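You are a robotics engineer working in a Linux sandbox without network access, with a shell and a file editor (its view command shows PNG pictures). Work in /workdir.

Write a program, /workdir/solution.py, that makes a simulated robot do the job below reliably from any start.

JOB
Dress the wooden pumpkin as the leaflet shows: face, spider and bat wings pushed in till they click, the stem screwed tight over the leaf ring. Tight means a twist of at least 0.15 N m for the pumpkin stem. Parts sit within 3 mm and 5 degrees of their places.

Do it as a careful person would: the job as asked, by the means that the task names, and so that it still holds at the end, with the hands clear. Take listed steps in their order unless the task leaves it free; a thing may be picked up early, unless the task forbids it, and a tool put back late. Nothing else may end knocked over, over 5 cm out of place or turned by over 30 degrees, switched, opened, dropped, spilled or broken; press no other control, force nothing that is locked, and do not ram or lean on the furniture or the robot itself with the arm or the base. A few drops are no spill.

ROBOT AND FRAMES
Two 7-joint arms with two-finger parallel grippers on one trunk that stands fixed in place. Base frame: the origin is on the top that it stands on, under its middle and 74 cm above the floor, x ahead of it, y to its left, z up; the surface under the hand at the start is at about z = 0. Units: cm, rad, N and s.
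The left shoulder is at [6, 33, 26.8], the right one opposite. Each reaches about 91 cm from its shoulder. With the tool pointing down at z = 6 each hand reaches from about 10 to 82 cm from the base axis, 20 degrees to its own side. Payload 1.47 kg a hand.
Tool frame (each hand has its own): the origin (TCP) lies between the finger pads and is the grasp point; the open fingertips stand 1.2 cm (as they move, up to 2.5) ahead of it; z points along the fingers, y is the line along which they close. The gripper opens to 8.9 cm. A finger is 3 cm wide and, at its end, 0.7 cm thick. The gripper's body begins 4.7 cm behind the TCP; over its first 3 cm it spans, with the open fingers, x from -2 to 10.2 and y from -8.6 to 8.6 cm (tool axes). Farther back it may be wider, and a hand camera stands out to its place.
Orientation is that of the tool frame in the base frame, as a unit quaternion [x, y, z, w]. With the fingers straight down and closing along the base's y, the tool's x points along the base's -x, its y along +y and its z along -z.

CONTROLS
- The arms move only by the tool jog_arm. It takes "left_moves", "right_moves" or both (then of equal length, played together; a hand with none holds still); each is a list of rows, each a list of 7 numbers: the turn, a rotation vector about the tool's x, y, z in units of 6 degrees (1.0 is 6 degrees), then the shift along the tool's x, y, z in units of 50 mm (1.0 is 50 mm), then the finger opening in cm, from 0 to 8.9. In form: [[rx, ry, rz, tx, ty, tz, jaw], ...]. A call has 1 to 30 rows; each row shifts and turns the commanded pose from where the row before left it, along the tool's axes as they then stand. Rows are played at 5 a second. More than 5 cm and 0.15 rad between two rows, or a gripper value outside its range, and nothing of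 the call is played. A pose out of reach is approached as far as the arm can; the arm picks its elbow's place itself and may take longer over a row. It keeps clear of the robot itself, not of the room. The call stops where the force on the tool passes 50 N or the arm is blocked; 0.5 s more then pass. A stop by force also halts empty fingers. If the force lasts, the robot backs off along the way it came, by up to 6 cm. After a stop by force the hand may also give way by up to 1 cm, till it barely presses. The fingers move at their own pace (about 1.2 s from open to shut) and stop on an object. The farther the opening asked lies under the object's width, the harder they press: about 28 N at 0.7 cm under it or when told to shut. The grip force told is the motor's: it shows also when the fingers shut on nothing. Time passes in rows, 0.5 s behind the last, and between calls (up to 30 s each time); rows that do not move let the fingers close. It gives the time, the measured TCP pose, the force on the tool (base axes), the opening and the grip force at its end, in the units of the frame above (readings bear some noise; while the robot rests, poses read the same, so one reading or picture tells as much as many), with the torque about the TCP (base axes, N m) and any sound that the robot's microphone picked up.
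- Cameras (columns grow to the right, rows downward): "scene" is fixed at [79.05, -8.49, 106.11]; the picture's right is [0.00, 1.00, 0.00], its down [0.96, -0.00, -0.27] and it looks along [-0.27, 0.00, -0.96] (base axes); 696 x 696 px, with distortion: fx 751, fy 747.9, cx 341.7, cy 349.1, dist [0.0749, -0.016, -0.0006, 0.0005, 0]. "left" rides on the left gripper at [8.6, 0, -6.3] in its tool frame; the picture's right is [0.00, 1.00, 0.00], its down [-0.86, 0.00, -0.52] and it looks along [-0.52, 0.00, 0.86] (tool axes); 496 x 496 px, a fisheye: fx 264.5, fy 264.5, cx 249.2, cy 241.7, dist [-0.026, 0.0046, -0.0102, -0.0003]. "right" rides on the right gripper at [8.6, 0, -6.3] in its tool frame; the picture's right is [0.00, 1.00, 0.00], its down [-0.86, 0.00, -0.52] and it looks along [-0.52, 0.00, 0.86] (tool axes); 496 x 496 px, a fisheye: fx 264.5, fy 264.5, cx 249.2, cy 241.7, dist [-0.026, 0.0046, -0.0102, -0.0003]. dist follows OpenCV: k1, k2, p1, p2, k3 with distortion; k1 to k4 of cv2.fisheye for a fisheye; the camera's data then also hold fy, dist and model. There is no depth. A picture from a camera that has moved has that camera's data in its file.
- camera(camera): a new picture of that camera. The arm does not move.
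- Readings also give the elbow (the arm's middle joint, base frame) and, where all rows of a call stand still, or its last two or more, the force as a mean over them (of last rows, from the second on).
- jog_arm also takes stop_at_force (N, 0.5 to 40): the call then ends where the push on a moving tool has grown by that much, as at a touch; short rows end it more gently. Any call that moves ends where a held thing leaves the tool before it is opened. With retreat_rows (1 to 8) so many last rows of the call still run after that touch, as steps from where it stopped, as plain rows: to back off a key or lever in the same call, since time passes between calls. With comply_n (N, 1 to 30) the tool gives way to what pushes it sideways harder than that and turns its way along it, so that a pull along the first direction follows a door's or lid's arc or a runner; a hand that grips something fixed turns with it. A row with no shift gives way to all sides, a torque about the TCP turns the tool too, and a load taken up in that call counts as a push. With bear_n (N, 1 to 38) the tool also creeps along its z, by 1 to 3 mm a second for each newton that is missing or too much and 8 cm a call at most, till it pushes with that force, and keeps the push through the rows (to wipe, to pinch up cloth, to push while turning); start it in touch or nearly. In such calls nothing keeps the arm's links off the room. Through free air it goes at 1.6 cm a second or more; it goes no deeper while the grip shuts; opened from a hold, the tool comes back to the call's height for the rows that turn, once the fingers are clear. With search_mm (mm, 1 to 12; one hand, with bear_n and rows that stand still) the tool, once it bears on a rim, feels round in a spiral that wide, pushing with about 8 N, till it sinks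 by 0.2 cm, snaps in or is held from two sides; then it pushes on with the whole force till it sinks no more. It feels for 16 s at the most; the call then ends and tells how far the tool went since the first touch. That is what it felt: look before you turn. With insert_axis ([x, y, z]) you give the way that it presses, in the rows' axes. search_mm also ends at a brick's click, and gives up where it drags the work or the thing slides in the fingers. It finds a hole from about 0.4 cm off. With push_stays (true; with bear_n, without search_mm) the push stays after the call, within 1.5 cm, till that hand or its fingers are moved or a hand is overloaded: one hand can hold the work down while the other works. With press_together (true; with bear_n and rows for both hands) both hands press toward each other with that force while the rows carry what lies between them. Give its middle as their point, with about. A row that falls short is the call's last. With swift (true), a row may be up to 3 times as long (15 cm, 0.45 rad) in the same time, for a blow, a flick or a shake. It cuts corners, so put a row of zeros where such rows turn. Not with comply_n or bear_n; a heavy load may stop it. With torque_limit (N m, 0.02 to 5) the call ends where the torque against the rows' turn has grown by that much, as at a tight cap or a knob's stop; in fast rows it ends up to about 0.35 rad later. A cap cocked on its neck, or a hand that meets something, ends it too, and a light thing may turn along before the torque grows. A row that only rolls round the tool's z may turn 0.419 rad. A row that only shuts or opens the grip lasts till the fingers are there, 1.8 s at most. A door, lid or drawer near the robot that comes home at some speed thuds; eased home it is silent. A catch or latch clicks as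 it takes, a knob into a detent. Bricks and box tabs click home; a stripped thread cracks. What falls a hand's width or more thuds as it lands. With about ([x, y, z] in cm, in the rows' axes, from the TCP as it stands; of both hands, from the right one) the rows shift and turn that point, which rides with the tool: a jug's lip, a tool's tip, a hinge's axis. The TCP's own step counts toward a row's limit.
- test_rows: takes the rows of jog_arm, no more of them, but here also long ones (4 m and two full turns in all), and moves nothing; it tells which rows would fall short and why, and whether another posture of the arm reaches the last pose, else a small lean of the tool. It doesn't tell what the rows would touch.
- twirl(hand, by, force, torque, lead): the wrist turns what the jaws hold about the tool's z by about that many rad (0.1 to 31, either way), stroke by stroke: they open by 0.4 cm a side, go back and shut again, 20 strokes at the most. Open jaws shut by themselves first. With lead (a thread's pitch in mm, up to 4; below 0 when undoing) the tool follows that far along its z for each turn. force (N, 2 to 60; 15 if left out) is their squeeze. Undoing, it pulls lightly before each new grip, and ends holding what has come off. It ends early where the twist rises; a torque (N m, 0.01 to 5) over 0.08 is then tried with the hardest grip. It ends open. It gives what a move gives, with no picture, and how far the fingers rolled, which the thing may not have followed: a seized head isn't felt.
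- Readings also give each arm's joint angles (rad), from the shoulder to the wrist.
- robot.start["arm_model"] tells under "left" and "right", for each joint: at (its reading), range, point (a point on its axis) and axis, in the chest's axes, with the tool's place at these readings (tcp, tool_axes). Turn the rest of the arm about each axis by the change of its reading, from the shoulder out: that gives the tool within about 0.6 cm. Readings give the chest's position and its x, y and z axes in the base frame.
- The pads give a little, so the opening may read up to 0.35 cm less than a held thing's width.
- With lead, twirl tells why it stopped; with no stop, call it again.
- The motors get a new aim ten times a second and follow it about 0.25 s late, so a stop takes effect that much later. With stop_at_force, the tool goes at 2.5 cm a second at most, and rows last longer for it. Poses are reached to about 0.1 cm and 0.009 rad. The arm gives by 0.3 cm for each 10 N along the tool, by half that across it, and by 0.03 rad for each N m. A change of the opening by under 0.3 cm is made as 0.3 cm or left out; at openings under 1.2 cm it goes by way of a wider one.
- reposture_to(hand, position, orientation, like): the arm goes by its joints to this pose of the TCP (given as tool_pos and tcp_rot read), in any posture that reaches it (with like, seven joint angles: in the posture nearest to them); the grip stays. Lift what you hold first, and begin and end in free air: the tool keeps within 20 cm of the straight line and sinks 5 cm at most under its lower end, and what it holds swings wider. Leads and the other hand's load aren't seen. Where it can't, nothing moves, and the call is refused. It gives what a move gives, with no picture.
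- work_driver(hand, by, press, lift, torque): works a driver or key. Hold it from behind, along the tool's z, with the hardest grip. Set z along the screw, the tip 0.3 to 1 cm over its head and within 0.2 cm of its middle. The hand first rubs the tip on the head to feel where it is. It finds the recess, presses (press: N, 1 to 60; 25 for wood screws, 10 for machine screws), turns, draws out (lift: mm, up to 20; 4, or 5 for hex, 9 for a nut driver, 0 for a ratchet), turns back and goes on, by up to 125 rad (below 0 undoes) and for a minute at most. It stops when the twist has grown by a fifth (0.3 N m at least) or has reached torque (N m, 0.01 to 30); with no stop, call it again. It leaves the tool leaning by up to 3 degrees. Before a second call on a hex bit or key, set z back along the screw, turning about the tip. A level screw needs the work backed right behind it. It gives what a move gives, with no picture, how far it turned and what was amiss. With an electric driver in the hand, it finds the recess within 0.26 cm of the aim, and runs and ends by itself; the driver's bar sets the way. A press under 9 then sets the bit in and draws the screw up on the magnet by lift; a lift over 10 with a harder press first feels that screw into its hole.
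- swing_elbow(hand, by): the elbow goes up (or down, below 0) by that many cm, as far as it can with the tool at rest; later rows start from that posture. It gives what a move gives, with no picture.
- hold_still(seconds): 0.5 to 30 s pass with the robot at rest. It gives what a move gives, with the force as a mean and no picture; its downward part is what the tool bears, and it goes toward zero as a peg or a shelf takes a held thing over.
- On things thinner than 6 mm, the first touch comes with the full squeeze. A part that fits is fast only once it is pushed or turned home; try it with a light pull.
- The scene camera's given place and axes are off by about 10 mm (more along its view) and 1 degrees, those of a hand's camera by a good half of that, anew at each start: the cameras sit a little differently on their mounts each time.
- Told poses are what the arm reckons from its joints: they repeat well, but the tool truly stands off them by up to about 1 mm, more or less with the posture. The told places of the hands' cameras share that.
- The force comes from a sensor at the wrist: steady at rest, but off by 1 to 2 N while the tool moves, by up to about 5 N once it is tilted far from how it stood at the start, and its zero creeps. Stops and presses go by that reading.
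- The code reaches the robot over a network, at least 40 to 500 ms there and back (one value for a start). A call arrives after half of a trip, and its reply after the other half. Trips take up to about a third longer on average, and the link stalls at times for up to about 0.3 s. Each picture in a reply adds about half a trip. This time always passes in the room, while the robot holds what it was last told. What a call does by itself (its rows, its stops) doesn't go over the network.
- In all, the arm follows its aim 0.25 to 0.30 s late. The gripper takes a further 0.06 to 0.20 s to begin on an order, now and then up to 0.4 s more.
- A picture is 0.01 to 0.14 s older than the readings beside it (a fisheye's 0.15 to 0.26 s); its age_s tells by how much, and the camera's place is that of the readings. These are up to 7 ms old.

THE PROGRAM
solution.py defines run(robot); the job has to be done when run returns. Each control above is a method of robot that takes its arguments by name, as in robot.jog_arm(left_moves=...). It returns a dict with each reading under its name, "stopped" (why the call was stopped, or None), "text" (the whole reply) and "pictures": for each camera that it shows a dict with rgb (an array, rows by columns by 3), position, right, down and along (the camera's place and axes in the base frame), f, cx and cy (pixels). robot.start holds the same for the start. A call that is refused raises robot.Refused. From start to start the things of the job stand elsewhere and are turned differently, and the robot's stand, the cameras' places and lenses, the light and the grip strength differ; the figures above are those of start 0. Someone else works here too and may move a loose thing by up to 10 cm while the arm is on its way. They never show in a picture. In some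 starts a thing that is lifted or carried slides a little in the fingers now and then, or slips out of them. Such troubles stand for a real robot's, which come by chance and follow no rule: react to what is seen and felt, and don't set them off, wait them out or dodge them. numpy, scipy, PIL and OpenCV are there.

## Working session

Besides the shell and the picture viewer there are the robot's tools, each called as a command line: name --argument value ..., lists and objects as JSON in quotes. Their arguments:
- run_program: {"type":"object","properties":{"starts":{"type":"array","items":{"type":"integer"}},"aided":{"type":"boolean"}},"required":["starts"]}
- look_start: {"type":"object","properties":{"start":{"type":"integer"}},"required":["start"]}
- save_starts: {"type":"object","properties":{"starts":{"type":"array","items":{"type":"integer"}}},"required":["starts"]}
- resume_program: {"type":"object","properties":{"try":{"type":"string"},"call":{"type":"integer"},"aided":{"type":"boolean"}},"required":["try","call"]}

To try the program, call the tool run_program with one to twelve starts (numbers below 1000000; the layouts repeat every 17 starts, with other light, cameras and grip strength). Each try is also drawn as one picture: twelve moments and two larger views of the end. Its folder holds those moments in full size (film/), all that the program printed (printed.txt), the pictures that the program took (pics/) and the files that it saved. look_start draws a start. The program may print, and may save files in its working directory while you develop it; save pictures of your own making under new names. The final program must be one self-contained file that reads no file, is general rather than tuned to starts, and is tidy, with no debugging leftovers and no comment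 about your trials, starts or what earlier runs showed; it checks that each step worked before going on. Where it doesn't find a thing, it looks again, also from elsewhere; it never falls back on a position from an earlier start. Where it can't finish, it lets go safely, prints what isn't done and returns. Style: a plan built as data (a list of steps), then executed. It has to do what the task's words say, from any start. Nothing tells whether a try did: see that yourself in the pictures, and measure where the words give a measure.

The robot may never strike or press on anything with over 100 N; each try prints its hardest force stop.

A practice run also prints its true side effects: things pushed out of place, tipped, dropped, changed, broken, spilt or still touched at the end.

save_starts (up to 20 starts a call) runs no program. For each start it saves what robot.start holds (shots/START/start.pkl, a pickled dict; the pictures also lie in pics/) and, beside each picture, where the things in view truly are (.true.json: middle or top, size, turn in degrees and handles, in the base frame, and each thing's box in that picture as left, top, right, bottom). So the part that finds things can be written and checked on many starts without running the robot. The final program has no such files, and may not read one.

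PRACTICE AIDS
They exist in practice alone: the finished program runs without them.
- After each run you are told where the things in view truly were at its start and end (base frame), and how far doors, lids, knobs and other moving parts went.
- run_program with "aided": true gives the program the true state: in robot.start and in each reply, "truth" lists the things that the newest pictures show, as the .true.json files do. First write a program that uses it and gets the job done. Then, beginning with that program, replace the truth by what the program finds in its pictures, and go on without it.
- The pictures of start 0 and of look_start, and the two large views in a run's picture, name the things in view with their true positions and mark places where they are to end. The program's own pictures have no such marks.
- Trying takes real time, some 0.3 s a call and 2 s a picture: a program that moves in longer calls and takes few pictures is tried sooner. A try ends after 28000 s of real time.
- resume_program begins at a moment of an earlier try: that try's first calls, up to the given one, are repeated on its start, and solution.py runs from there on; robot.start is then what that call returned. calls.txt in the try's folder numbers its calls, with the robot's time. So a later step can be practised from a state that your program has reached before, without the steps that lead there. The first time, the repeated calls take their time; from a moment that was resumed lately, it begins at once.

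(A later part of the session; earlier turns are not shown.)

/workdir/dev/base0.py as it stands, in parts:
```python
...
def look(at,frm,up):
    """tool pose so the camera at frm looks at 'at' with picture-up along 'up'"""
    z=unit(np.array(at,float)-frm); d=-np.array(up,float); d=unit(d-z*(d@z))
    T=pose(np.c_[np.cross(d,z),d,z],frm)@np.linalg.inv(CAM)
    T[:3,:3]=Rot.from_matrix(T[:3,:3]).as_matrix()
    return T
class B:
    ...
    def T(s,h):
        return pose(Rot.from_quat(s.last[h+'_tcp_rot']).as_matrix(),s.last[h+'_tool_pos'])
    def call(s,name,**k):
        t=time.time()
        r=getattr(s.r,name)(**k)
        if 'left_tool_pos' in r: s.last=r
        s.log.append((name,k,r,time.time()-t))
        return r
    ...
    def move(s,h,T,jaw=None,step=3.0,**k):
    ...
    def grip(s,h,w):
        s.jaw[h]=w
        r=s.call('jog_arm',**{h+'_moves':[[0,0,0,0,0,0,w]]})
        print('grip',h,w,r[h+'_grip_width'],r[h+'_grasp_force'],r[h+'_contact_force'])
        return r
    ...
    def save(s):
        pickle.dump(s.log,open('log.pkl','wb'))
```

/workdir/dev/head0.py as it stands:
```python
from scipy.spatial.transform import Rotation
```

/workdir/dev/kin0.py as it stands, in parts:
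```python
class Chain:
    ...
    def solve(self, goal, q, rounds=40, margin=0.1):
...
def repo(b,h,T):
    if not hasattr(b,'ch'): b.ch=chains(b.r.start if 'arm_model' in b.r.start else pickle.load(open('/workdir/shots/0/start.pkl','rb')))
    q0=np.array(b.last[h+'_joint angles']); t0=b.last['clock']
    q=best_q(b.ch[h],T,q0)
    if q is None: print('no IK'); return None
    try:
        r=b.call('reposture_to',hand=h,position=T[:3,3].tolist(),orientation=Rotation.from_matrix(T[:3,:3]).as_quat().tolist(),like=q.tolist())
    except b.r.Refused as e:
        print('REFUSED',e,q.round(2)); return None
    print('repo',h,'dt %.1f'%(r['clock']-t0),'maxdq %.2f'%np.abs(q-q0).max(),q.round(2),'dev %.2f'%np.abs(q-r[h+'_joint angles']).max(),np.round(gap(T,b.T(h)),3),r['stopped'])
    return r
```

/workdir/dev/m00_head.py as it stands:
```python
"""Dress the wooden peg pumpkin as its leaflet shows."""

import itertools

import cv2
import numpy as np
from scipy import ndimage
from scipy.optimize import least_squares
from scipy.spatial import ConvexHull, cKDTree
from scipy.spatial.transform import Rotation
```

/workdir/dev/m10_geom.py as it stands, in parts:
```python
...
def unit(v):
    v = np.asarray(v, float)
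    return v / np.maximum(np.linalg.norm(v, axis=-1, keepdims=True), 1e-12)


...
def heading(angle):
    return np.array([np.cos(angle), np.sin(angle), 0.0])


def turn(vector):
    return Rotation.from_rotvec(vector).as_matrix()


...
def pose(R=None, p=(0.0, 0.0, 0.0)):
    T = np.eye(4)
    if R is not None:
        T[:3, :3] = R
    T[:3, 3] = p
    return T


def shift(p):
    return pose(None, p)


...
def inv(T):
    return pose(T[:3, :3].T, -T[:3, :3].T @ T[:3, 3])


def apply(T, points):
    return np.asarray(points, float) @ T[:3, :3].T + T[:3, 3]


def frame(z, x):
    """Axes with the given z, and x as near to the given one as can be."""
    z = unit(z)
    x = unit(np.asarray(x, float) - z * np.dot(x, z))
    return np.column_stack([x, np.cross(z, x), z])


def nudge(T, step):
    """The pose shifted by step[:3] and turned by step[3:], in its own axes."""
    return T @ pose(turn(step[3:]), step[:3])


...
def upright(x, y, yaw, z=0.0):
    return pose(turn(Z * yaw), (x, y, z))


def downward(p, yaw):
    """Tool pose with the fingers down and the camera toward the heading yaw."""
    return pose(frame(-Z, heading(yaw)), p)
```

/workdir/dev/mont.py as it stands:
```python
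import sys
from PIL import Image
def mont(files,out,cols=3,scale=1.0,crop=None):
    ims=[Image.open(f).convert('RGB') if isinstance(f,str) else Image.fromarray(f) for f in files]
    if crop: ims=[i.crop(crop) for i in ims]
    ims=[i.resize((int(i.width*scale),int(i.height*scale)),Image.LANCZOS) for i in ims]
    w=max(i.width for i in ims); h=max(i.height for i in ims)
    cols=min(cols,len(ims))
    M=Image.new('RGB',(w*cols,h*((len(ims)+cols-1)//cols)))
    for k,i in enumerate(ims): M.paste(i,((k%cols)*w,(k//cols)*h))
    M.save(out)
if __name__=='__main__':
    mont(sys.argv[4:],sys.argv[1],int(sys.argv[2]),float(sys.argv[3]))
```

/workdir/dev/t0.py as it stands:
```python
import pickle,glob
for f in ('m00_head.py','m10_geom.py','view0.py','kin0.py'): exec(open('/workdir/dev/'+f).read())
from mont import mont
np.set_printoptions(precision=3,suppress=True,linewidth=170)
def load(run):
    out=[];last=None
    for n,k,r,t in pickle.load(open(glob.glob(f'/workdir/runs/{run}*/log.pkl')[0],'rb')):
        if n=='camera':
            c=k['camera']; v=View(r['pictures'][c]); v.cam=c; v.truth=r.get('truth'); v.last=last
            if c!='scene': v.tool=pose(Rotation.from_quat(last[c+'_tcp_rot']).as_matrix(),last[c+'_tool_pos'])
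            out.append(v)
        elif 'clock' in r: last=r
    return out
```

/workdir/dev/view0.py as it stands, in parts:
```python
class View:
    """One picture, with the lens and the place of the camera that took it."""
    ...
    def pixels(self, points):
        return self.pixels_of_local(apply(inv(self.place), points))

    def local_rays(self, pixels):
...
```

```bash
cd /workdir/dev && cat > cal0.py <<'EOF'
MOUNT=pose(frame([-0.5172,0,0.8559],Y),[8.6,0,-6.3])
def features(v):
    g=cv2.cvtColor(v.rgb,cv2.COLOR_RGB2GRAY)
    g=cv2.createCLAHE(2.0,(4,4)).apply(cv2.GaussianBlur(g,(0,0),0.6))
    yy,xx=np.mgrid[:g.shape[0],:g.shape[1]]
    m=(np.hypot(xx-v.centre[0],yy-v.centre[1])<265)&((yy<275)|((yy<420)&(np.abs(xx-v.centre[0])<70)))
    k,d=cv2.SIFT_create(1200,contrastThreshold=0.015,enable_precise_upscale=True).detectAndCompute(g,m.astype(np.uint8))
    v.feat=v.local_rays(np.array([p.pt for p in k])); v.desc=np.sqrt(d/d.sum(1,keepdims=True))
def epi(A,B,a,b):
    a=a@A[:3,:3].T;b=b@B[:3,:3].T;t=unit(B[:3,3]-A[:3,3])
    na,nb=np.cross(t,a),np.cross(t,b)
    return (na*b).sum(1)/np.sqrt((na*na).sum(1)+(nb*nb).sum(1)+1e-9)*264
def calib(V,told,slack=1.0,verbose=True):
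    for v in V:
        if not hasattr(v,'feat'): features(v)
    pairs=[]
    for i,j in itertools.combinations(range(len(V)),2):
        if np.linalg.norm(told[i][:3,3]-told[j][:3,3])<3: continue
        S=V[i].desc@V[j].desc.T; best=S.argmax(1); top=np.sort(S,1)[:,-2:]
        ok=(S.argmax(0)[best]==np.arange(len(S)))&((1-top[:,1])<0.6*(1-top[:,0]))
        a,b=V[i].feat[ok],V[j].feat[best[ok]]
        ok=np.abs(epi(told[i],told[j],a,b))<20
        if ok.sum()>8: pairs.append((i,j,a[ok],b[ok]))
    n=len(V)
    def res(x):
        P=[nudge(nudge(told[i],x[6+6*i:12+6*i]*slack*[.03,.03,.03,.001,.001,.001]),x[:6]*[.4,.4,.4,.012,.012,.012]) for i in range(n)]
        return np.concatenate([epi(P[i],P[j],a,b)/0.4 for i,j,a,b in pairs]),x
    x=np.zeros(6+6*n)
    for sc in (30,10,5,3,2,2,2):
        r=res(x)[0]; w=1/(1+(r/sc)**2)
        J=np.array([(res(x+1e-4*e)[0]-r)/1e-4 for e in np.eye(len(x))]).T
        H=J.T@(J*w[:,None]**2)+np.eye(len(x)); x=x-np.linalg.solve(H,J.T@(r*w**2)+x)
    r=res(x)[0]*0.4; sd=np.sqrt(np.diag(np.linalg.inv(H)))
    if verbose: print(len(pairs),len(r),(np.abs(r)<1).sum(),'med %.3f'%np.median(np.abs(r)),x[:3]*.4,np.degrees(x[3:6]*.012),'sd',sd[:3]*.4,'slack',(x[6:].reshape(-1,6)*slack).std(0))
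    return x[:6]*[.4,.4,.4,.012,.012,.012]
EOF
echo "exec(open('/workdir/dev/cal0.py').read())" >> t0.py
cat > a3.py <<'EOF'
from t0 import *
V4=load('004')[:12]; V5=load('005')
for name,V in (('004',V4[6:]),('004a',V4[:5]),('005r',V5[7:21]),('005l',V5[21:])):
    print(name)
    for sl in (1e-3,1):
        calib(V,[v.told for v in V],sl); calib(V,[v.tool@MOUNT for v in V],sl)
EOF
time python3 a3.py
```

```text
004
14 582 441 med 0.437 [0.222 0.096 0.302] [-0.274 -0.094 -0.92 ] sd [0.016 0.016 0.065] slack [0. 0. 0. 0. 0. 0.]
14 583 439 med 0.416 [ 0.307 -0.047  0.539] [-0.27  -0.219 -0.517] sd [0.015 0.016 0.066] slack [0. 0. 0. 0. 0. 0.]
14 582 457 med 0.342 [0.268 0.087 0.104] [-0.271 -0.209 -0.827] sd [0.036 0.049 0.136] slack [0.471 0.546 0.782 0.755 0.859 0.517]
14 583 454 med 0.346 [ 0.321 -0.025  0.386] [-0.261 -0.246 -0.612] sd [0.036 0.049 0.137] slack [0.341 0.349 0.79  0.796 0.418 0.482]
004a
10 739 642 med 0.213 [0.283 0.061 0.331] [-0.259 -0.168 -0.673] sd [0.007 0.008 0.037] slack [0. 0. 0. 0. 0. 0.]
10 738 651 med 0.219 [0.305 0.035 0.393] [-0.285 -0.205 -0.618] sd [0.006 0.007 0.035] slack [0. 0. 0. 0. 0. 0.]
10 739 651 med 0.168 [0.291 0.071 0.157] [-0.258 -0.19  -0.593] sd [0.017 0.018 0.13 ] slack [0.476 0.404 0.561 0.529 0.53  0.907]
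10 738 653 med 0.174 [0.299 0.052 0.15 ] [-0.283 -0.207 -0.486] sd [0.017 0.018 0.13 ] slack [0.127 0.409 0.765 0.638 0.266 0.548]
005r
38 1047 765 med 0.424 [0.3   0.02  0.274] [-0.266 -0.274 -0.588] sd [0.005 0.013 0.017] slack [0. 0. 0. 0. 0. 0.]
38 1046 759 med 0.489 [0.29  0.05  0.221] [-0.212 -0.229 -0.587] sd [0.004 0.013 0.018] slack [0. 0. 0. 0. 0. 0.]
38 1047 769 med 0.366 [0.312 0.025 0.256] [-0.252 -0.307 -0.592] sd [0.013 0.044 0.065] slack [0.468 0.591 0.535 0.186 0.325 0.382]
38 1046 768 med 0.371 [0.314 0.025 0.229] [-0.228 -0.283 -0.595] sd [0.013 0.044 0.065] slack [0.46  0.482 0.481 0.304 0.574 0.43 ]
005l
12 226 97 med 1.172 [0.22  0.334 0.333] [-0.109 -0.607  0.326] sd [0.025 0.201 0.33 ] slack [0. 0. 0. 0. 0. 0.]
12 226 106 med 1.160 [0.253 0.365 0.281] [-0.121 -0.675  0.374] sd [0.025 0.202 0.332] slack [0. 0. 0. 0. 0. 0.]
12 226 101 med 1.154 [0.237 0.372 0.262] [-0.116 -0.683  0.272] sd [0.032 0.204 0.335] slack [0.321 0.203 0.684 0.22  0.374 0.279]
12 226 107 med 1.092 [0.244 0.368 0.266] [-0.141 -0.675  0.261] sd [0.032 0.204 0.335] slack [0.402 0.309 0.485 0.136 0.389 0.469]
real	0m12.020s
user	0m18.522s
sys	0m0.595s
```

```bash
cd /workdir/dev && cat > a4.py <<'EOF'
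from t0 import *
import json
np.set_printoptions(precision=2)
def col(v,P):
    u=v.pixels(np.array(P)).round().astype(int); H=v.rgb.shape[0]
    ok=(u>=0).all(1)&(u<H).all(1)
    if v.fisheye: ok&=(np.linalg.norm(u-v.centre,axis=1)<250)&(u[:,1]<290)
    if not ok.any(): return '        -        '
    c=np.median(v.rgb[u[ok,1],u[ok,0]].astype(float),0)
    return '%3d %5.2f %5.2f |'%(c[1],np.log((c[0]+4)/(c[1]+4)),np.log((c[2]+4)/(c[1]+4)))
rng=np.random.default_rng(0)
ims=[]
print('table board pumpkin ring wing stem whitebody')
for s in range(17):
    d=pickle.load(open(f'../shots/{s}/start.pkl','rb'))
    for c in ('left','right'):
        v=View(d['pictures'][c]); th={}
        for cc in('scene','left','right'):
          for t in json.load(open(f'../shots/{s}/pics/000_{cc}.true.json'))['things']:
            if t['name']=='bat wing' and (t['centre'][1]>0)!=(c=='left'): continue
            th[t['name']]=np.array(t['centre'])
        r=lambda *k: rng.uniform(-1,1,(400,3))*k
        w=np.median(v.rgb[475:490,200:300].reshape(-1,3),0)
        print('%2d'%s,c[0],col(v,[45,-20,0]+r(22,35,0)),col(v,th[('right' if c=='left' else 'left')+' pumpkin parts board']+r(9,7,0)),col(v,th['wooden pumpkin']+r(3,3,3)),col(v,th['pumpkin leaf ring']+r(1.5,1.5,0)),col(v,th['bat wing']+[0,0,1]+r(.5,.2,1)),col(v,th['pumpkin stem']+r(.4,.4,.4)),'%3d %5.2f %5.2f'%(w[1],np.log(w[0]/w[1]),np.log(w[2]/w[1])),'noise %.1f'%np.std(np.diff(v.rgb[480:490,230:270,1].astype(float),axis=1)))
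        if s<15 and c=='left': ims.append(v.rgb)
mont(ims,'../v/a.png',5,0.7)
EOF
python3 a4.py
```

```text
table board pumpkin ring wing stem whitebody
 0 l 121  0.26 -0.48 | 117  0.18 -0.51 |  85  0.66 -1.92 | 112 -0.40 -1.32 |  38  0.69  0.75 |  50  0.52 -1.50 | 149  0.05 -0.13 noise 2.7
 0 r  99  0.31 -0.61 | 111  0.20 -0.46 |  75  0.67 -2.07 | 104 -0.31 -0.90 |  44  0.54  0.59 |  42  0.53 -1.43 | 119  0.06 -0.11 noise 1.0
 1 l 136  0.21 -0.30 | 119  0.24 -0.41 |  77  0.71 -1.69 | 107 -0.33 -1.13 |  50  0.59  0.63 |  47  0.57 -1.16 | 131  0.08 -0.11 noise 2.4
 1 r 122  0.26 -0.38 | 126  0.23 -0.37 |  78  0.71 -1.77 | 105 -0.14 -0.71 |  73  0.28 -0.49 |  72  0.34 -0.46 |  97  0.12 -0.14 noise 1.7
 2 l 112  0.31 -0.40 | 106  0.24 -0.50 |  73  0.72 -2.04 |  96 -0.34 -1.35 |  43  0.64  0.66 |  51  0.50 -1.12 | 122  0.10 -0.14 noise 1.1
 2 r 137  0.16 -0.43 | 138  0.13 -0.38 |  96  0.60 -1.72 | 129 -0.35 -0.86 |  45  0.53  0.69 |  77  0.30 -0.66 | 143 -0.01 -0.07 noise 1.4Traceback (most recent call last):
  File "/workdir/dev/a4.py", line 24, in <module>
    print('%2d'%s,c[0],col(v,[45,-20,0]+r(22,35,0)),col(v,th[('right' if c=='left' else 'left')+' pumpkin parts board']+r(9,7,0)),col(v,th['wooden pumpkin']+r(3,3,3)),col(v,th['pumpkin leaf ring']+r(1.5,1.5,0)),col(v,th['bat wing']+[0,0,1]+r(.5,.2,1)),col(v,th['pumpkin stem']+r(.4,.4,.4)),'%3d %5.2f %5.2f'%(w[1],np.log(w[0]/w[1]),np.log(w[2]/w[1])),'noise %.1f'%np.std(np.diff(v.rgb[480:490,230:270,1].astype(float),axis=1)))
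                                                          ~~^^^^^^^^^^^^^^^^^^^^^^^^^^^^^^^^^^^^^^^^^^^^^^^^^^^^^^^^^^^
KeyError: 'right pumpkin parts board'
```

View /workdir/v/a.png

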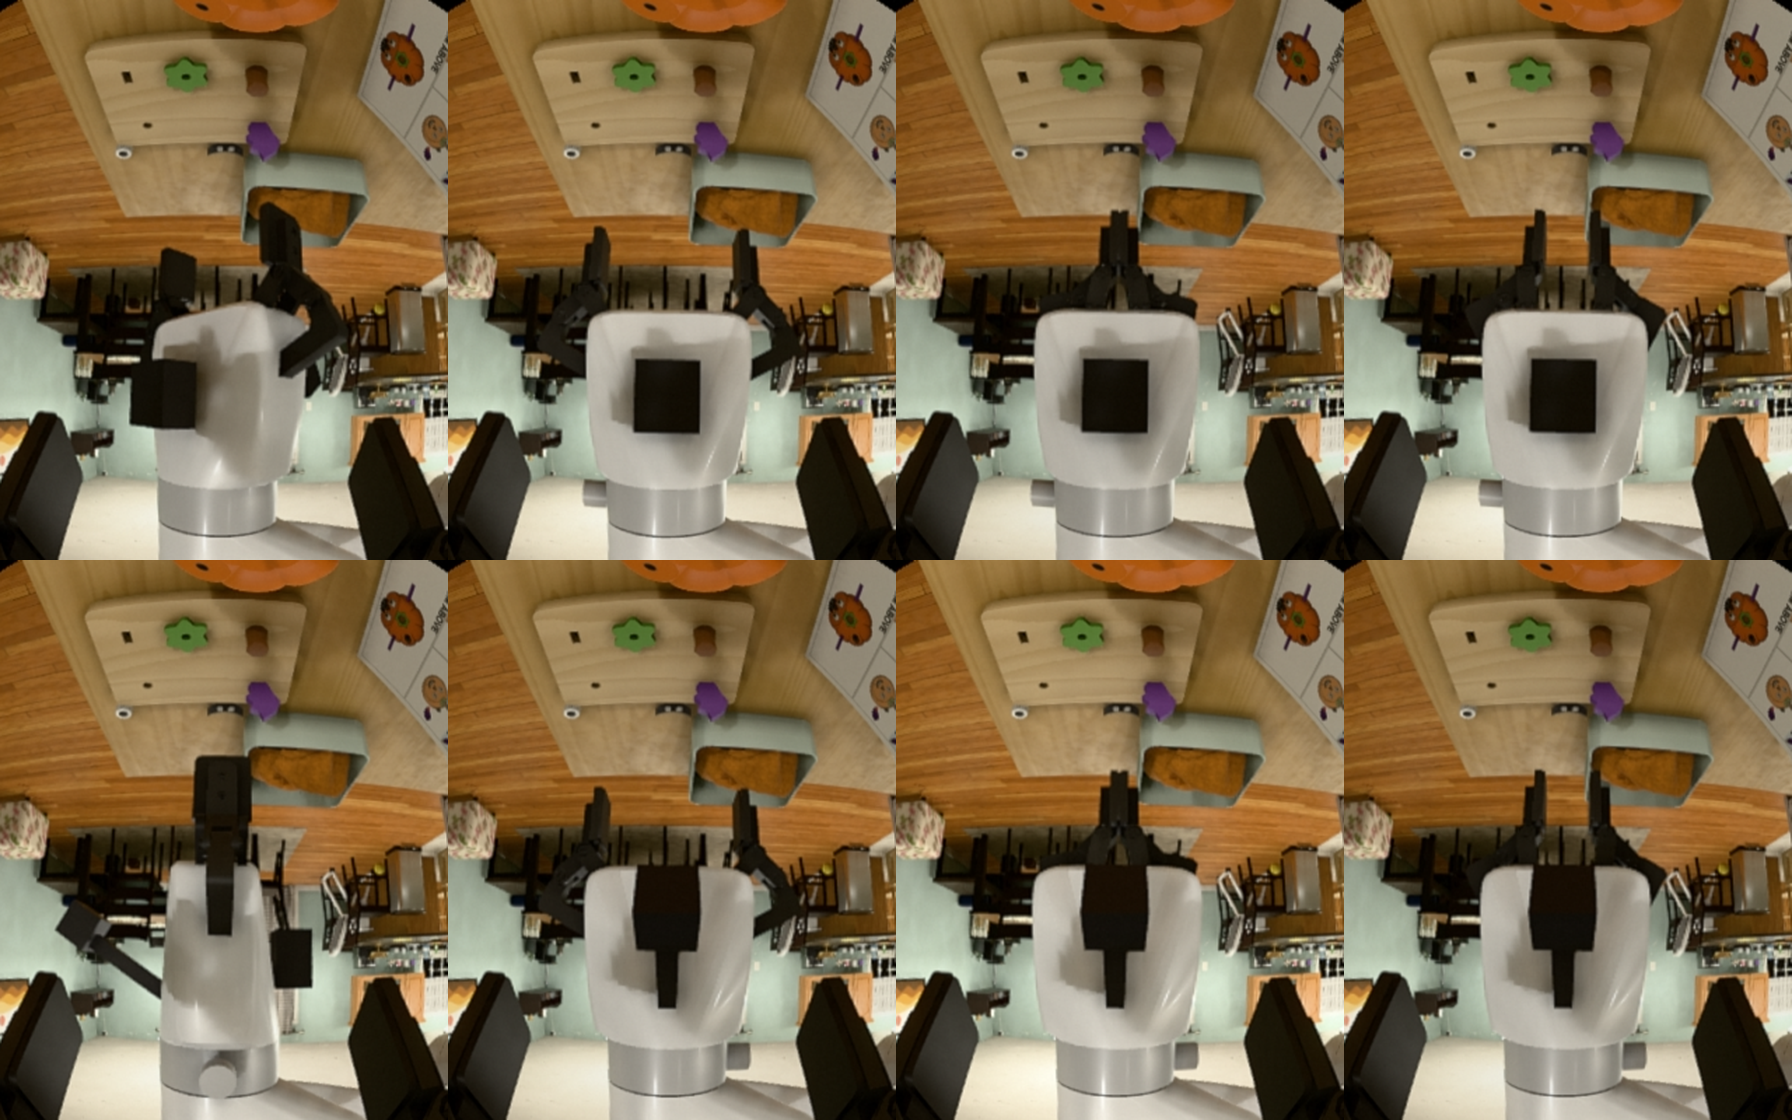

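```bash
cd /workdir/dev
sed -i "s/th\[('right' if c=='left' else 'left')+' pumpkin parts board'\]/th.get(('right' if c=='left' else 'left')+' pumpkin parts board',th['pumpkin leaf ring']+[0,4,0])/; s/\[45,-20,0\]+r(22,35,0)/[52,-10,0]+r(16,45,0)/" a4.py; python3 a4.py | awk 'NR>7'
```

```text
 3 l 112  0.35 -0.63 | 110  0.25 -0.59 |  88  0.70 -1.96 |  99 -0.32 -1.54 |  40  0.73  0.72 |  47  0.59 -1.53 | 112  0.18 -0.25 noise 0.7
 3 r  95  0.34 -0.68 | 113  0.20 -0.47 |  80  0.66 -2.03 |  99 -0.08 -0.57 |  39  0.58  0.65 |         -         129  0.05 -0.13 noise 1.4
 4 l  99  0.37 -0.59 | 106  0.24 -0.51 |  67  0.73 -2.32 |  97 -0.31 -1.36 |  48  0.58  0.57 |  44  0.56 -1.57 | 132  0.09 -0.16 noise 1.9
 4 r 107  0.33 -0.62 | 130  0.20 -0.44 |  80  0.68 -1.87 | 108 -0.30 -1.00 |  55  0.46  0.47 |  53  0.49 -0.91 | 131  0.07 -0.16 noise 1.5
 5 l 138  0.29 -0.40 | 132  0.23 -0.41 |  91  0.70 -1.66 | 114 -0.32 -1.19 |  57  0.56  0.63 |  62  0.51 -0.89 | 155  0.08 -0.09 noise 2.3
 5 r 140  0.26 -0.42 | 149  0.20 -0.37 |  96  0.69 -1.66 | 133 -0.19 -0.53 |  47  0.57  0.63 |         -         125  0.11 -0.13 noise 1.6
 6 l 118  0.26 -0.54 | 128  0.20 -0.49 |  86  0.65 -1.73 | 114 -0.39 -1.30 |  35  0.69  0.77 |  50  0.50 -1.50 | 127  0.05 -0.13 noise 2.5
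 6 r 105  0.29 -0.56 | 124  0.18 -0.45 |  78  0.67 -2.10 | 107 -0.34 -1.02 |  40  0.59  0.66 |  38  0.58 -1.66 | 112  0.06 -0.14 noise 0.8
 7 l  90  0.39 -0.63 |  93  0.27 -0.55 |  64  0.75 -2.20 |  90 -0.31 -1.45 |  20  0.98  0.93 |  25  0.62 -1.76 | 125  0.11 -0.13 noise 1.8
 7 r 107  0.35 -0.58 | 135  0.22 -0.42 |  76  0.71 -2.18 | 106 -0.31 -1.12 | 106  0.26 -0.19 |  41  0.62 -1.61 | 154  0.08 -0.11 noise 1.7
 8 l 128  0.22 -0.45 | 126  0.16 -0.44 |  86  0.64 -1.79 | 110 -0.42 -1.18 |  45  0.57  0.66 |  50  0.48 -1.36 | 174  0.00 -0.08 noise 1.7
 8 r 106  0.35 -0.53 | 129  0.18 -0.39 |  98  0.61 -0.91 | 107 -0.33 -0.84 |  62  0.38  0.28 |  35  0.61 -1.72 | 154  0.04 -0.09 noise 0.9
 9 l  84  0.19 -0.48 |  86  0.12 -0.49 |  60  0.62 -2.08 |  82 -0.50 -1.24 |  24  0.66  0.87 |  30  0.45 -1.58 | 104 -0.07 -0.08 noise 1.3
 9 r  99  0.25 -0.58 | 118  0.15 -0.41 |  76  0.63 -1.90 | 101 -0.43 -1.07 |  51  0.42  0.42 |  36  0.52 -1.74 | 123  0.00 -0.10 noise 2.1
10 l  98  0.32 -0.55 | 106  0.20 -0.47 |  67  0.68 -2.18 |  96 -0.41 -1.37 |  44  0.62  0.72 |  41  0.56 -1.61 | 118  0.05 -0.11 noise 2.4
10 r 108  0.34 -0.61 | 130  0.21 -0.39 |  83  0.68 -1.69 | 110 -0.31 -0.97 |  38  0.64  0.55 |  53  0.50 -0.86 | 119  0.09 -0.13 noise 1.0
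11 l 138  0.28 -0.48 | 138  0.22 -0.41 |  88  0.70 -1.58 | 126 -0.32 -1.00 |  75  0.45  0.47 |  55  0.58 -1.19 | 118  0.16 -0.20 noise 2.5
11 r 160  0.20 -0.43 | 172  0.13 -0.34 | 108  0.62 -1.58 | 153 -0.34 -0.71 |  67  0.37  0.40 |  62  0.46 -1.01 | 164  0.04 -0.10 noise 1.2
12 l 117  0.23 -0.43 | 114  0.16 -0.40 |  81  0.64 -1.80 | 106 -0.45 -1.17 |  52  0.51  0.72 |  45  0.54 -1.33 | 121  0.00 -0.05 noise 1.5
12 r 122  0.28 -0.42 | 133  0.19 -0.40 |  82  0.69 -1.89 | 103 -0.36 -0.96 |  41  0.59  0.43 |  40  0.60 -1.59 | 132  0.06 -0.12 noise 2.9
13 l 122  0.36 -0.47 | 126  0.23 -0.51 |  89  0.69 -2.05 | 117 -0.36 -1.33 |  48  0.67  0.70 |  50  0.59 -1.59 | 138  0.06 -0.13 noise 0.9
13 r  88  0.41 -0.67 | 104  0.24 -0.46 |  63  0.73 -2.26 |  88 -0.30 -1.03 |  38  0.59  0.62 |  22  0.71 -1.87 | 104  0.09 -0.13 noise 0.8
14 l 107  0.29 -0.41 | 104  0.23 -0.48 |  70  0.71 -2.00 |  98 -0.33 -1.22 |  43  0.65  0.72 |  44  0.59 -1.31 | 120  0.08 -0.11 noise 1.6
14 r 113  0.33 -0.47 | 130  0.21 -0.43 |  85  0.68 -1.92 | 111 -0.31 -0.92 |  41  0.66  0.73 |  43  0.57 -1.55 | 144  0.06 -0.13 noise 1.3
15 l  97  0.35 -0.39 | 104  0.27 -0.42 |  68  0.75 -1.97 |  84 -0.29 -1.26 |  53  0.50  0.57 |  40  0.62 -1.30 | 119  0.08 -0.11 noise 1.4
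15 r 105  0.30 -0.46 | 115  0.20 -0.38 |  80  0.68 -1.72 |  94 -0.32 -0.92 |  35  0.67  0.78 |  39  0.57 -1.36 | 144  0.03 -0.06 noise 1.9
16 l  74  0.28 -0.46 |  73  0.18 -0.39 |  54  0.67 -1.86 |  69 -0.46 -1.25 |  29  0.63  0.89 |  29  0.56 -1.30 |  78  0.09 -0.07 noise 1.5
16 r  88  0.30 -0.54 | 101  0.20 -0.41 |  64  0.69 -1.92 |  95  0.11 -0.50 |  51  0.37  0.07 |  66  0.26 -0.42 | 118  0.03 -0.09 noise 2.4
```

```bash
cd /workdir/dev && cat >> t0.py <<'EOF'
def ortho(v,T,xr,yr,ppc=40,grid=1.0,gamma=0.6):
    xs=np.arange(xr[0],xr[1],1/ppc); ys=np.arange(yr[1],yr[0],-1/ppc)
    P=np.stack([*np.meshgrid(xs,ys),np.zeros((len(ys),len(xs)))],-1)
    u=v.pixels(apply(T,P)).astype(np.float32)
    im=cv2.remap(v.rgb,u[...,0],u[...,1],cv2.INTER_CUBIC)
    im=(255*(im/255.)**gamma).astype(np.uint8); o=im.copy()
    for x in np.arange(np.ceil(xr[0]),xr[1],grid):
        c=int(round((x-xr[0])*ppc)); cv2.line(o,(c,0),(c,9999),(255,0,0) if x==0 else (0,255,255),1)
    for y in np.arange(np.ceil(yr[0]),yr[1],grid):
        c=int(round((yr[1]-y)*ppc)); cv2.line(o,(0,c),(9999,c),(255,0,0) if y==0 else (0,255,255),1)
    return cv2.addWeighted(im,.6,o,.4,0)
def toolT(r,h): return pose(Rotation.from_quat(r[h+'_tcp_rot']).as_matrix(),r[h+'_tool_pos'])
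EOF
cat > a5.py <<'EOF'
from t0 import *
V=load('005')
c=np.r_[.3,.04,.25,np.radians([-.26,-.24,-.6])]
for v in V: v.place=nudge(v.told,c)
yz=lambda x: pose(np.c_[Y,Z,X],[x,0,0]); xz=lambda y: pose(np.c_[X,Z,-Y],[0,y,0])
ims=[ortho(V[i],toolT(V[i].last,'left')@yz(0),(-10,10),(-9,3),34) for i in (1,2,3)]
ims.append(ortho(V[4],toolT(V[4].last,'left')@xz(0),(-8,12),(-16,-4),34))
mont(ims,'../v/a.png',2)
print([V[i].last['left_grip_width'] for i in (1,2,3)], apply(inv(toolT(V[4].last,'left')),V[4].place[:3,3]))
W=pose(np.c_[X,Z,-Y],[44.6,-31.5,2.2])
ims=[ortho(V[11],W@shift([0,0,.6]),(-3.5,3.5),(-1,8),60),ortho(V[13],W@shift([0,0,-.6]),(-3.5,3.5),(-1,8),60),ortho(V[4],toolT(V[4].last,'left')@xz(5),(-3.5,3.5),(-6,3),60)]
mont(ims,'../v/b.png',3)
EOF
python3 a5.py
```

```text
[8.88, 0.0, 3.0] [ -0.289  23.436 -10.114]
```

View /workdir/v/a.png

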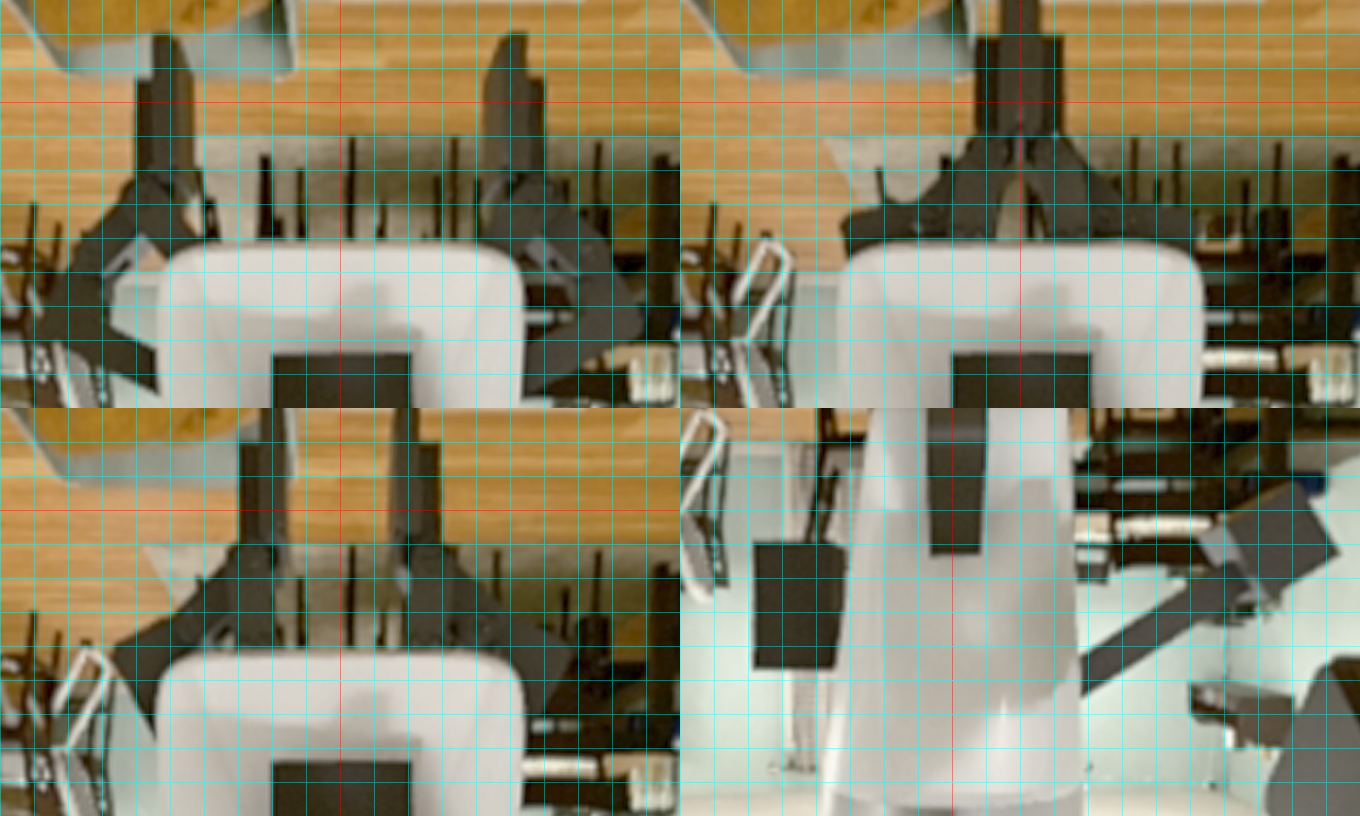

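View /workdir/v/b.png

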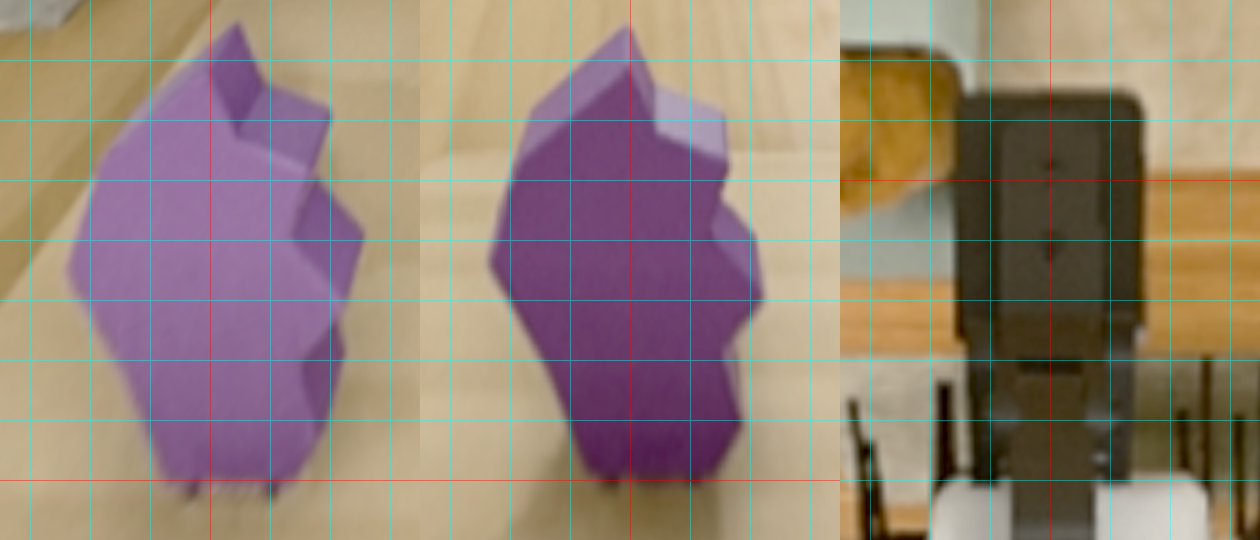

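```bash
cd /workdir/dev
cat > e5.py <<'EOF'
def run(robot):
    b=B(robot)
    try:
        def view(h,at,az,el,d,roll=0):
            at=np.array(at,float)
            az,el=np.radians(az),np.radians(el)
            v=heading(az)*np.cos(el)+Z*np.sin(el)
            up=turn(v*np.radians(roll))@(heading(az)*np.sin(el)-Z*np.cos(el))
            T=look(at,at+v*d,up)
            if repo(b,h,T) is not None: pic(h)
        def pic(h):
            b.call('hold_still',seconds=0.5); b.pic(h)
        def tail(r): print('   ',[l for l in r['text'].split('\n') if not l.startswith(('left_','right_','chest','clock')) and 'allow a turn' not in l])
        repo(b,'left',downward([45,28,25],np.radians(-90))); pic('left')
        repo(b,'right',downward([45,-25,25],np.radians(90))); pic('right')
        for az in (-90,0,90): view('right',[53,18.5,3] if 0 else [49.8,-.2,10],az,65,20)
        view('right',[49.8,-.2,10],-16,55,17)
        view('right',[49.8,-.2,9],-61,50,18)
        repo(b,'right',downward([55,-25,18],np.radians(90)))
        for az,el in ((90,85),(90,50),(0,50)): view('right',[58,-31.5,3.6],az,el,13)
        for az,el in ((-30,55),(-120,55)): view('right',[54,-15.3,1.3],az,el,14)
        repo(b,'right',downward([58,-31.5,10],np.radians(90)))
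        b.grip('right',3.5); pic('right')
        b.move('right',downward([58,-31.5,2.2+2.5+0.3],np.radians(90)),step=1)
        pic('right'); b.grip('right',0); pic('right')
        b.move('right',downward([58,-31.5,5.5],np.radians(90)),step=0.2)
        b.move('right',downward([58,-31.5,15],np.radians(90)),step=1); pic('right')
        for at,az,el,d in (([60.5,18.5,3.6],-90,85,13),([53,18.5,3.1],-90,85,14),([44.5,18.5,5.8],-60,85,14),([44.5,18.5,4],30,50,15),([60.5,18.5,3.6],90,50,13)): view('left',at,az,el,d)
        repo(b,'left',downward([50,22,25],np.radians(90))); pic('left')
        TR=pose(frame([0,1,-.0],X),[45,-2.5,35])
        repo(b,'right',TR)
        TL=pose(frame([0,-1,0],Z),[45,2.5,35])
        repo(b,'left',TL@shift([0,0,-8])); pic('left'); pic('right')
        b.grip('left',4.5)
        for d in (3,1.5,0.7,0.2,-0.5):
            tail(b.move('left',TL@shift([0,0,-d]),step=0.5,stop_at_force=4))
        pic('left'); pic('right'); b.pic('scene')
    finally:
        b.save()
EOF
sed -i "s/    print('repo',h,'dt/    if r['stopped']: print('repo',h,'dt/" kin0.py
cat base0.py head0.py m10_geom.py kin0.py e5.py > ../solution.py
```

```text
(no output)
```

run_program --starts '[13]' --aided true

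```text
start 13: the program ran to its end; ended at 119 s after 86 calls; force stops 0; side effects: pumpkin nose is still touched; picture: runs/006_start13/film.png
truly, at the start (base frame, cm): wooden pumpkin middle [49.8, -0.2, 7.1], turned -61.0 degrees; pumpkin leaf ring middle [53.0, 18.5, 2.7], turned 90.0 degrees; pumpkin nose middle [58.0, -31.5, 2.1], turned 90.0 degrees; pumpkin mouth middle [60.5, 18.5, 2.1], turned 90.0 degrees; pumpkin eye middle [46.4, -42.7, 1.5], turned -16.0 degrees; pumpkin eye middle [33.7, 33.1, 1.1], turned -97.0 degrees; pumpkin stem middle [44.5, 18.5, 4.0], turned 90.0 degrees; toy spider middle [54.0, -15.3, 1.3], turned 58.0 degrees; bat wing middle [44.6, -31.5, 4.9], turned 90.0 degrees; bat wing middle [43.1, 28.5, 4.9], turned 90.0 degrees; pumpkin leaflet middle [20.2, -7.4, 13.3], turned 91.0 degrees; left pumpkin parts board middle [52.0, -27.0, 1.1], turned 90.0 degrees
truly, at the end (base frame, cm): wooden pumpkin middle [49.8, -0.2, 7.1], turned -61.0 degrees; pumpkin leaf ring middle [53.0, 18.5, 2.7], turned 90.0 degrees; pumpkin nose middle [45.2, 0.4, 35.1], turned 0.0 degrees; pumpkin mouth middle [60.5, 18.5, 2.1], turned 90.0 degrees; pumpkin eye middle [46.4, -42.7, 1.5], turned -16.0 degrees; pumpkin eye middle [33.7, 33.1, 1.1], turned -97.0 degrees; pumpkin stem middle [44.5, 18.5, 4.0], turned 90.0 degrees; toy spider middle [54.0, -15.3, 1.3], turned 58.0 degrees; bat wing middle [44.6, -31.5, 4.9], turned 90.0 degrees; bat wing middle [43.1, 28.5, 4.9], turned 90.0 degrees; pumpkin leaflet middle [20.2, -7.4, 13.3], turned 91.0 degrees; right pumpkin parts board middle [52.0, 23.0, 1.1], turned 90.0 degrees; left pumpkin parts board middle [52.0, -27.0, 1.1], turned 90.0 degrees
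grip right 3.5 3.52 0.1 [0.0, 0.0, -0.1]
right err [ 0.   -0.05 -0.05] [ 0.    0.16 -0.  ] [-0.024, 0.421, 0.054, 2.039, -0.031, 0.682, -1.522] [0.1, 0.0, 0.0] 3.52
grip right 0 1.79 27.9 [0.0, -0.1, 0.2]
right err [-0.03  0.    0.02] [-0.08  0.08 -0.  ] [-0.026, 0.412, 0.056, 2.037, -0.031, 0.693, -1.522] [0.1, -0.2, 0.0] 1.79
right err [-0.06 -0.01  0.01] [-0.08  0.08  0.16] [-0.035, 0.248, 0.066, 1.963, -0.019, 0.929, -1.529] [0.3, 0.0, 0.0] 1.79
grip left 4.5 4.49 0.0 [-3.1, -2.1, -0.8]
left err [ 0.   -0.05 -0.08] [-0.06 -0.06  0.17] [0.145, -0.096, -0.061, 2.377, 1.62, 1.503, -2.288] [-3.0, -2.0, -1.1] 4.49
    []
left err [-0.02  0.08  0.05] [-0.06 -0.06  0.17] [0.168, -0.094, -0.035, 2.375, 1.653, 1.47, -2.292] [-2.9, -2.0, -1.0] 4.49
    []
left err [-0.01 -0.01 -0.03] [-0.    0.11 -0.11] [0.176, -0.086, -0.024, 2.37, 1.672, 1.457, -2.288] [-3.0, -1.6, -0.9] 4.49
    []
left err [-0.03  0.    0.01] [-0.11  0.23 -0.11] [0.183, -0.084, -0.016, 2.367, 1.682, 1.447, -2.288] [-3.4, -1.9, -1.0] 4.49
    []
left err [-0.01 -0.02  0.04] [-0.11 -0.34  0.  ] [0.194, -0.084, -0.003, 2.358, 1.688, 1.422, -2.283] [-2.8, -1.9, -0.5] 4.49
    []
```

```bash
cd /workdir/dev && cat > a6.py <<'EOF'
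from t0 import *
V=load('006')
print([(i,v.cam[0]) for i,v in enumerate(V)])
R=[v for v in V[:14] if v.cam=='right']; L=[v for v in V[:23] if v.cam=='left']
cr=calib(R,[v.told for v in R]); cl=calib(L,[v.told for v in L])
pickle.dump({'left':cl,'right':cr},open('c13.pkl','wb'))
mont([V[i].rgb for i in (7,8,9,10,11,13,14,15,16,17,18,19,20,22,23,24,25,5)],'../v/a.png',6,1.5,(150,160,350,360))
EOF
python3 a6.py
```

```text
[(0, 'l'), (1, 'r'), (2, 'r'), (3, 'r'), (4, 'r'), (5, 'r'), (6, 'r'), (7, 'r'), (8, 'r'), (9, 'r'), (10, 'r'), (11, 'r'), (12, 'r'), (13, 'r'), (14, 'r'), (15, 'r'), (16, 'l'), (17, 'l'), (18, 'l'), (19, 'l'), (20, 'l'), (21, 'l'), (22, 'l'), (23, 'r'), (24, 'l'), (25, 'r'), (26, 's')]
29 1042 802 med 0.296 [-0.356  0.42   0.516] [ 0.09 -0.3  -0.26] sd [0.015 0.042 0.076] slack [0.482 0.698 0.627 0.473 0.962 0.478]
19 648 493 med 0.388 [0.259 0.324 0.578] [-0.081  0.417  0.16 ] sd [0.017 0.036 0.075] slack [0.249 0.246 0.32  0.215 0.229 0.37 ]
```

View /workdir/v/a.png

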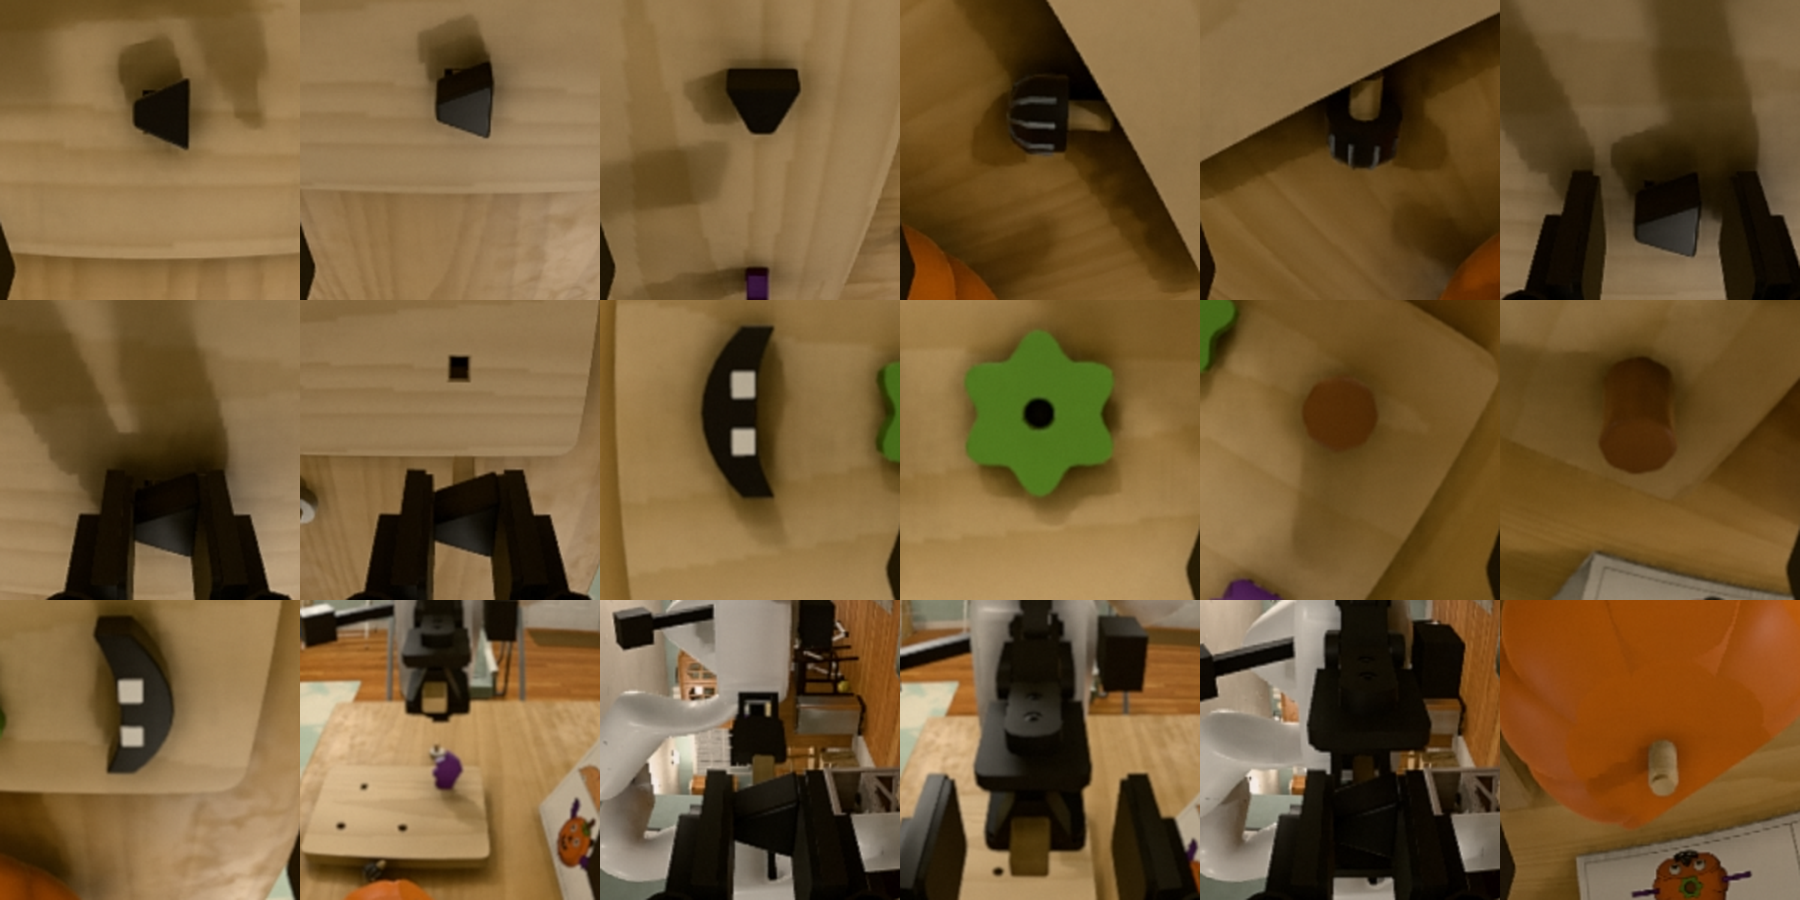

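```bash
cd /workdir/dev && cat > a7.py <<'EOF'
from t0 import *
V=load('006'); C=pickle.load(open('c13.pkl','rb'))
for v in V[:-1]: v.place=nudge(v.told,C[v.cam])
U=lambda x,y,z: upright(x,y,np.pi/2,z)
r=(-3.2,3.2)
S=upright(54,-15.3,np.radians(58),1.3)
def facing(v,T):  # plane through local y axis, facing camera
    e=v.place[:3,3]-T[:3,3]; y=T[:3,1]; z=unit(e-y*(e@y)); return pose(np.c_[np.cross(y,z),y,z],T[:3,3])
V5=load('005')
for v in V5: v.place=nudge(v.told,np.r_[.3,.04,.25,np.radians([-.26,-.24,-.6])])
E=upright(68.5,-20.6,np.radians(-92),1.4)
ims=[ortho(V[7],U(58,-31.5,3.6),r,r,60),ortho(V[16],U(60.5,18.5,3.5),r,r,60),ortho(V[17],U(53,18.5,3.1),r,r,60),ortho(V[18],U(44.5,18.5,5.8),r,r,60),
 ortho(V[10],facing(V[10],S),r,r,60),ortho(V5[19],facing(V5[19],E),r,r,60),ortho(V[19],facing(V[19],pose(np.c_[X,Z,-Y],[44.5,18.5,4])),r,r,60),ortho(V5[15],upright(56.2,-13.7,np.radians(-148),1.3),r,r,60)]
mont(ims,'../v/a.png',4)
EOF
python3 a7.py
```

```text
(no output)
```

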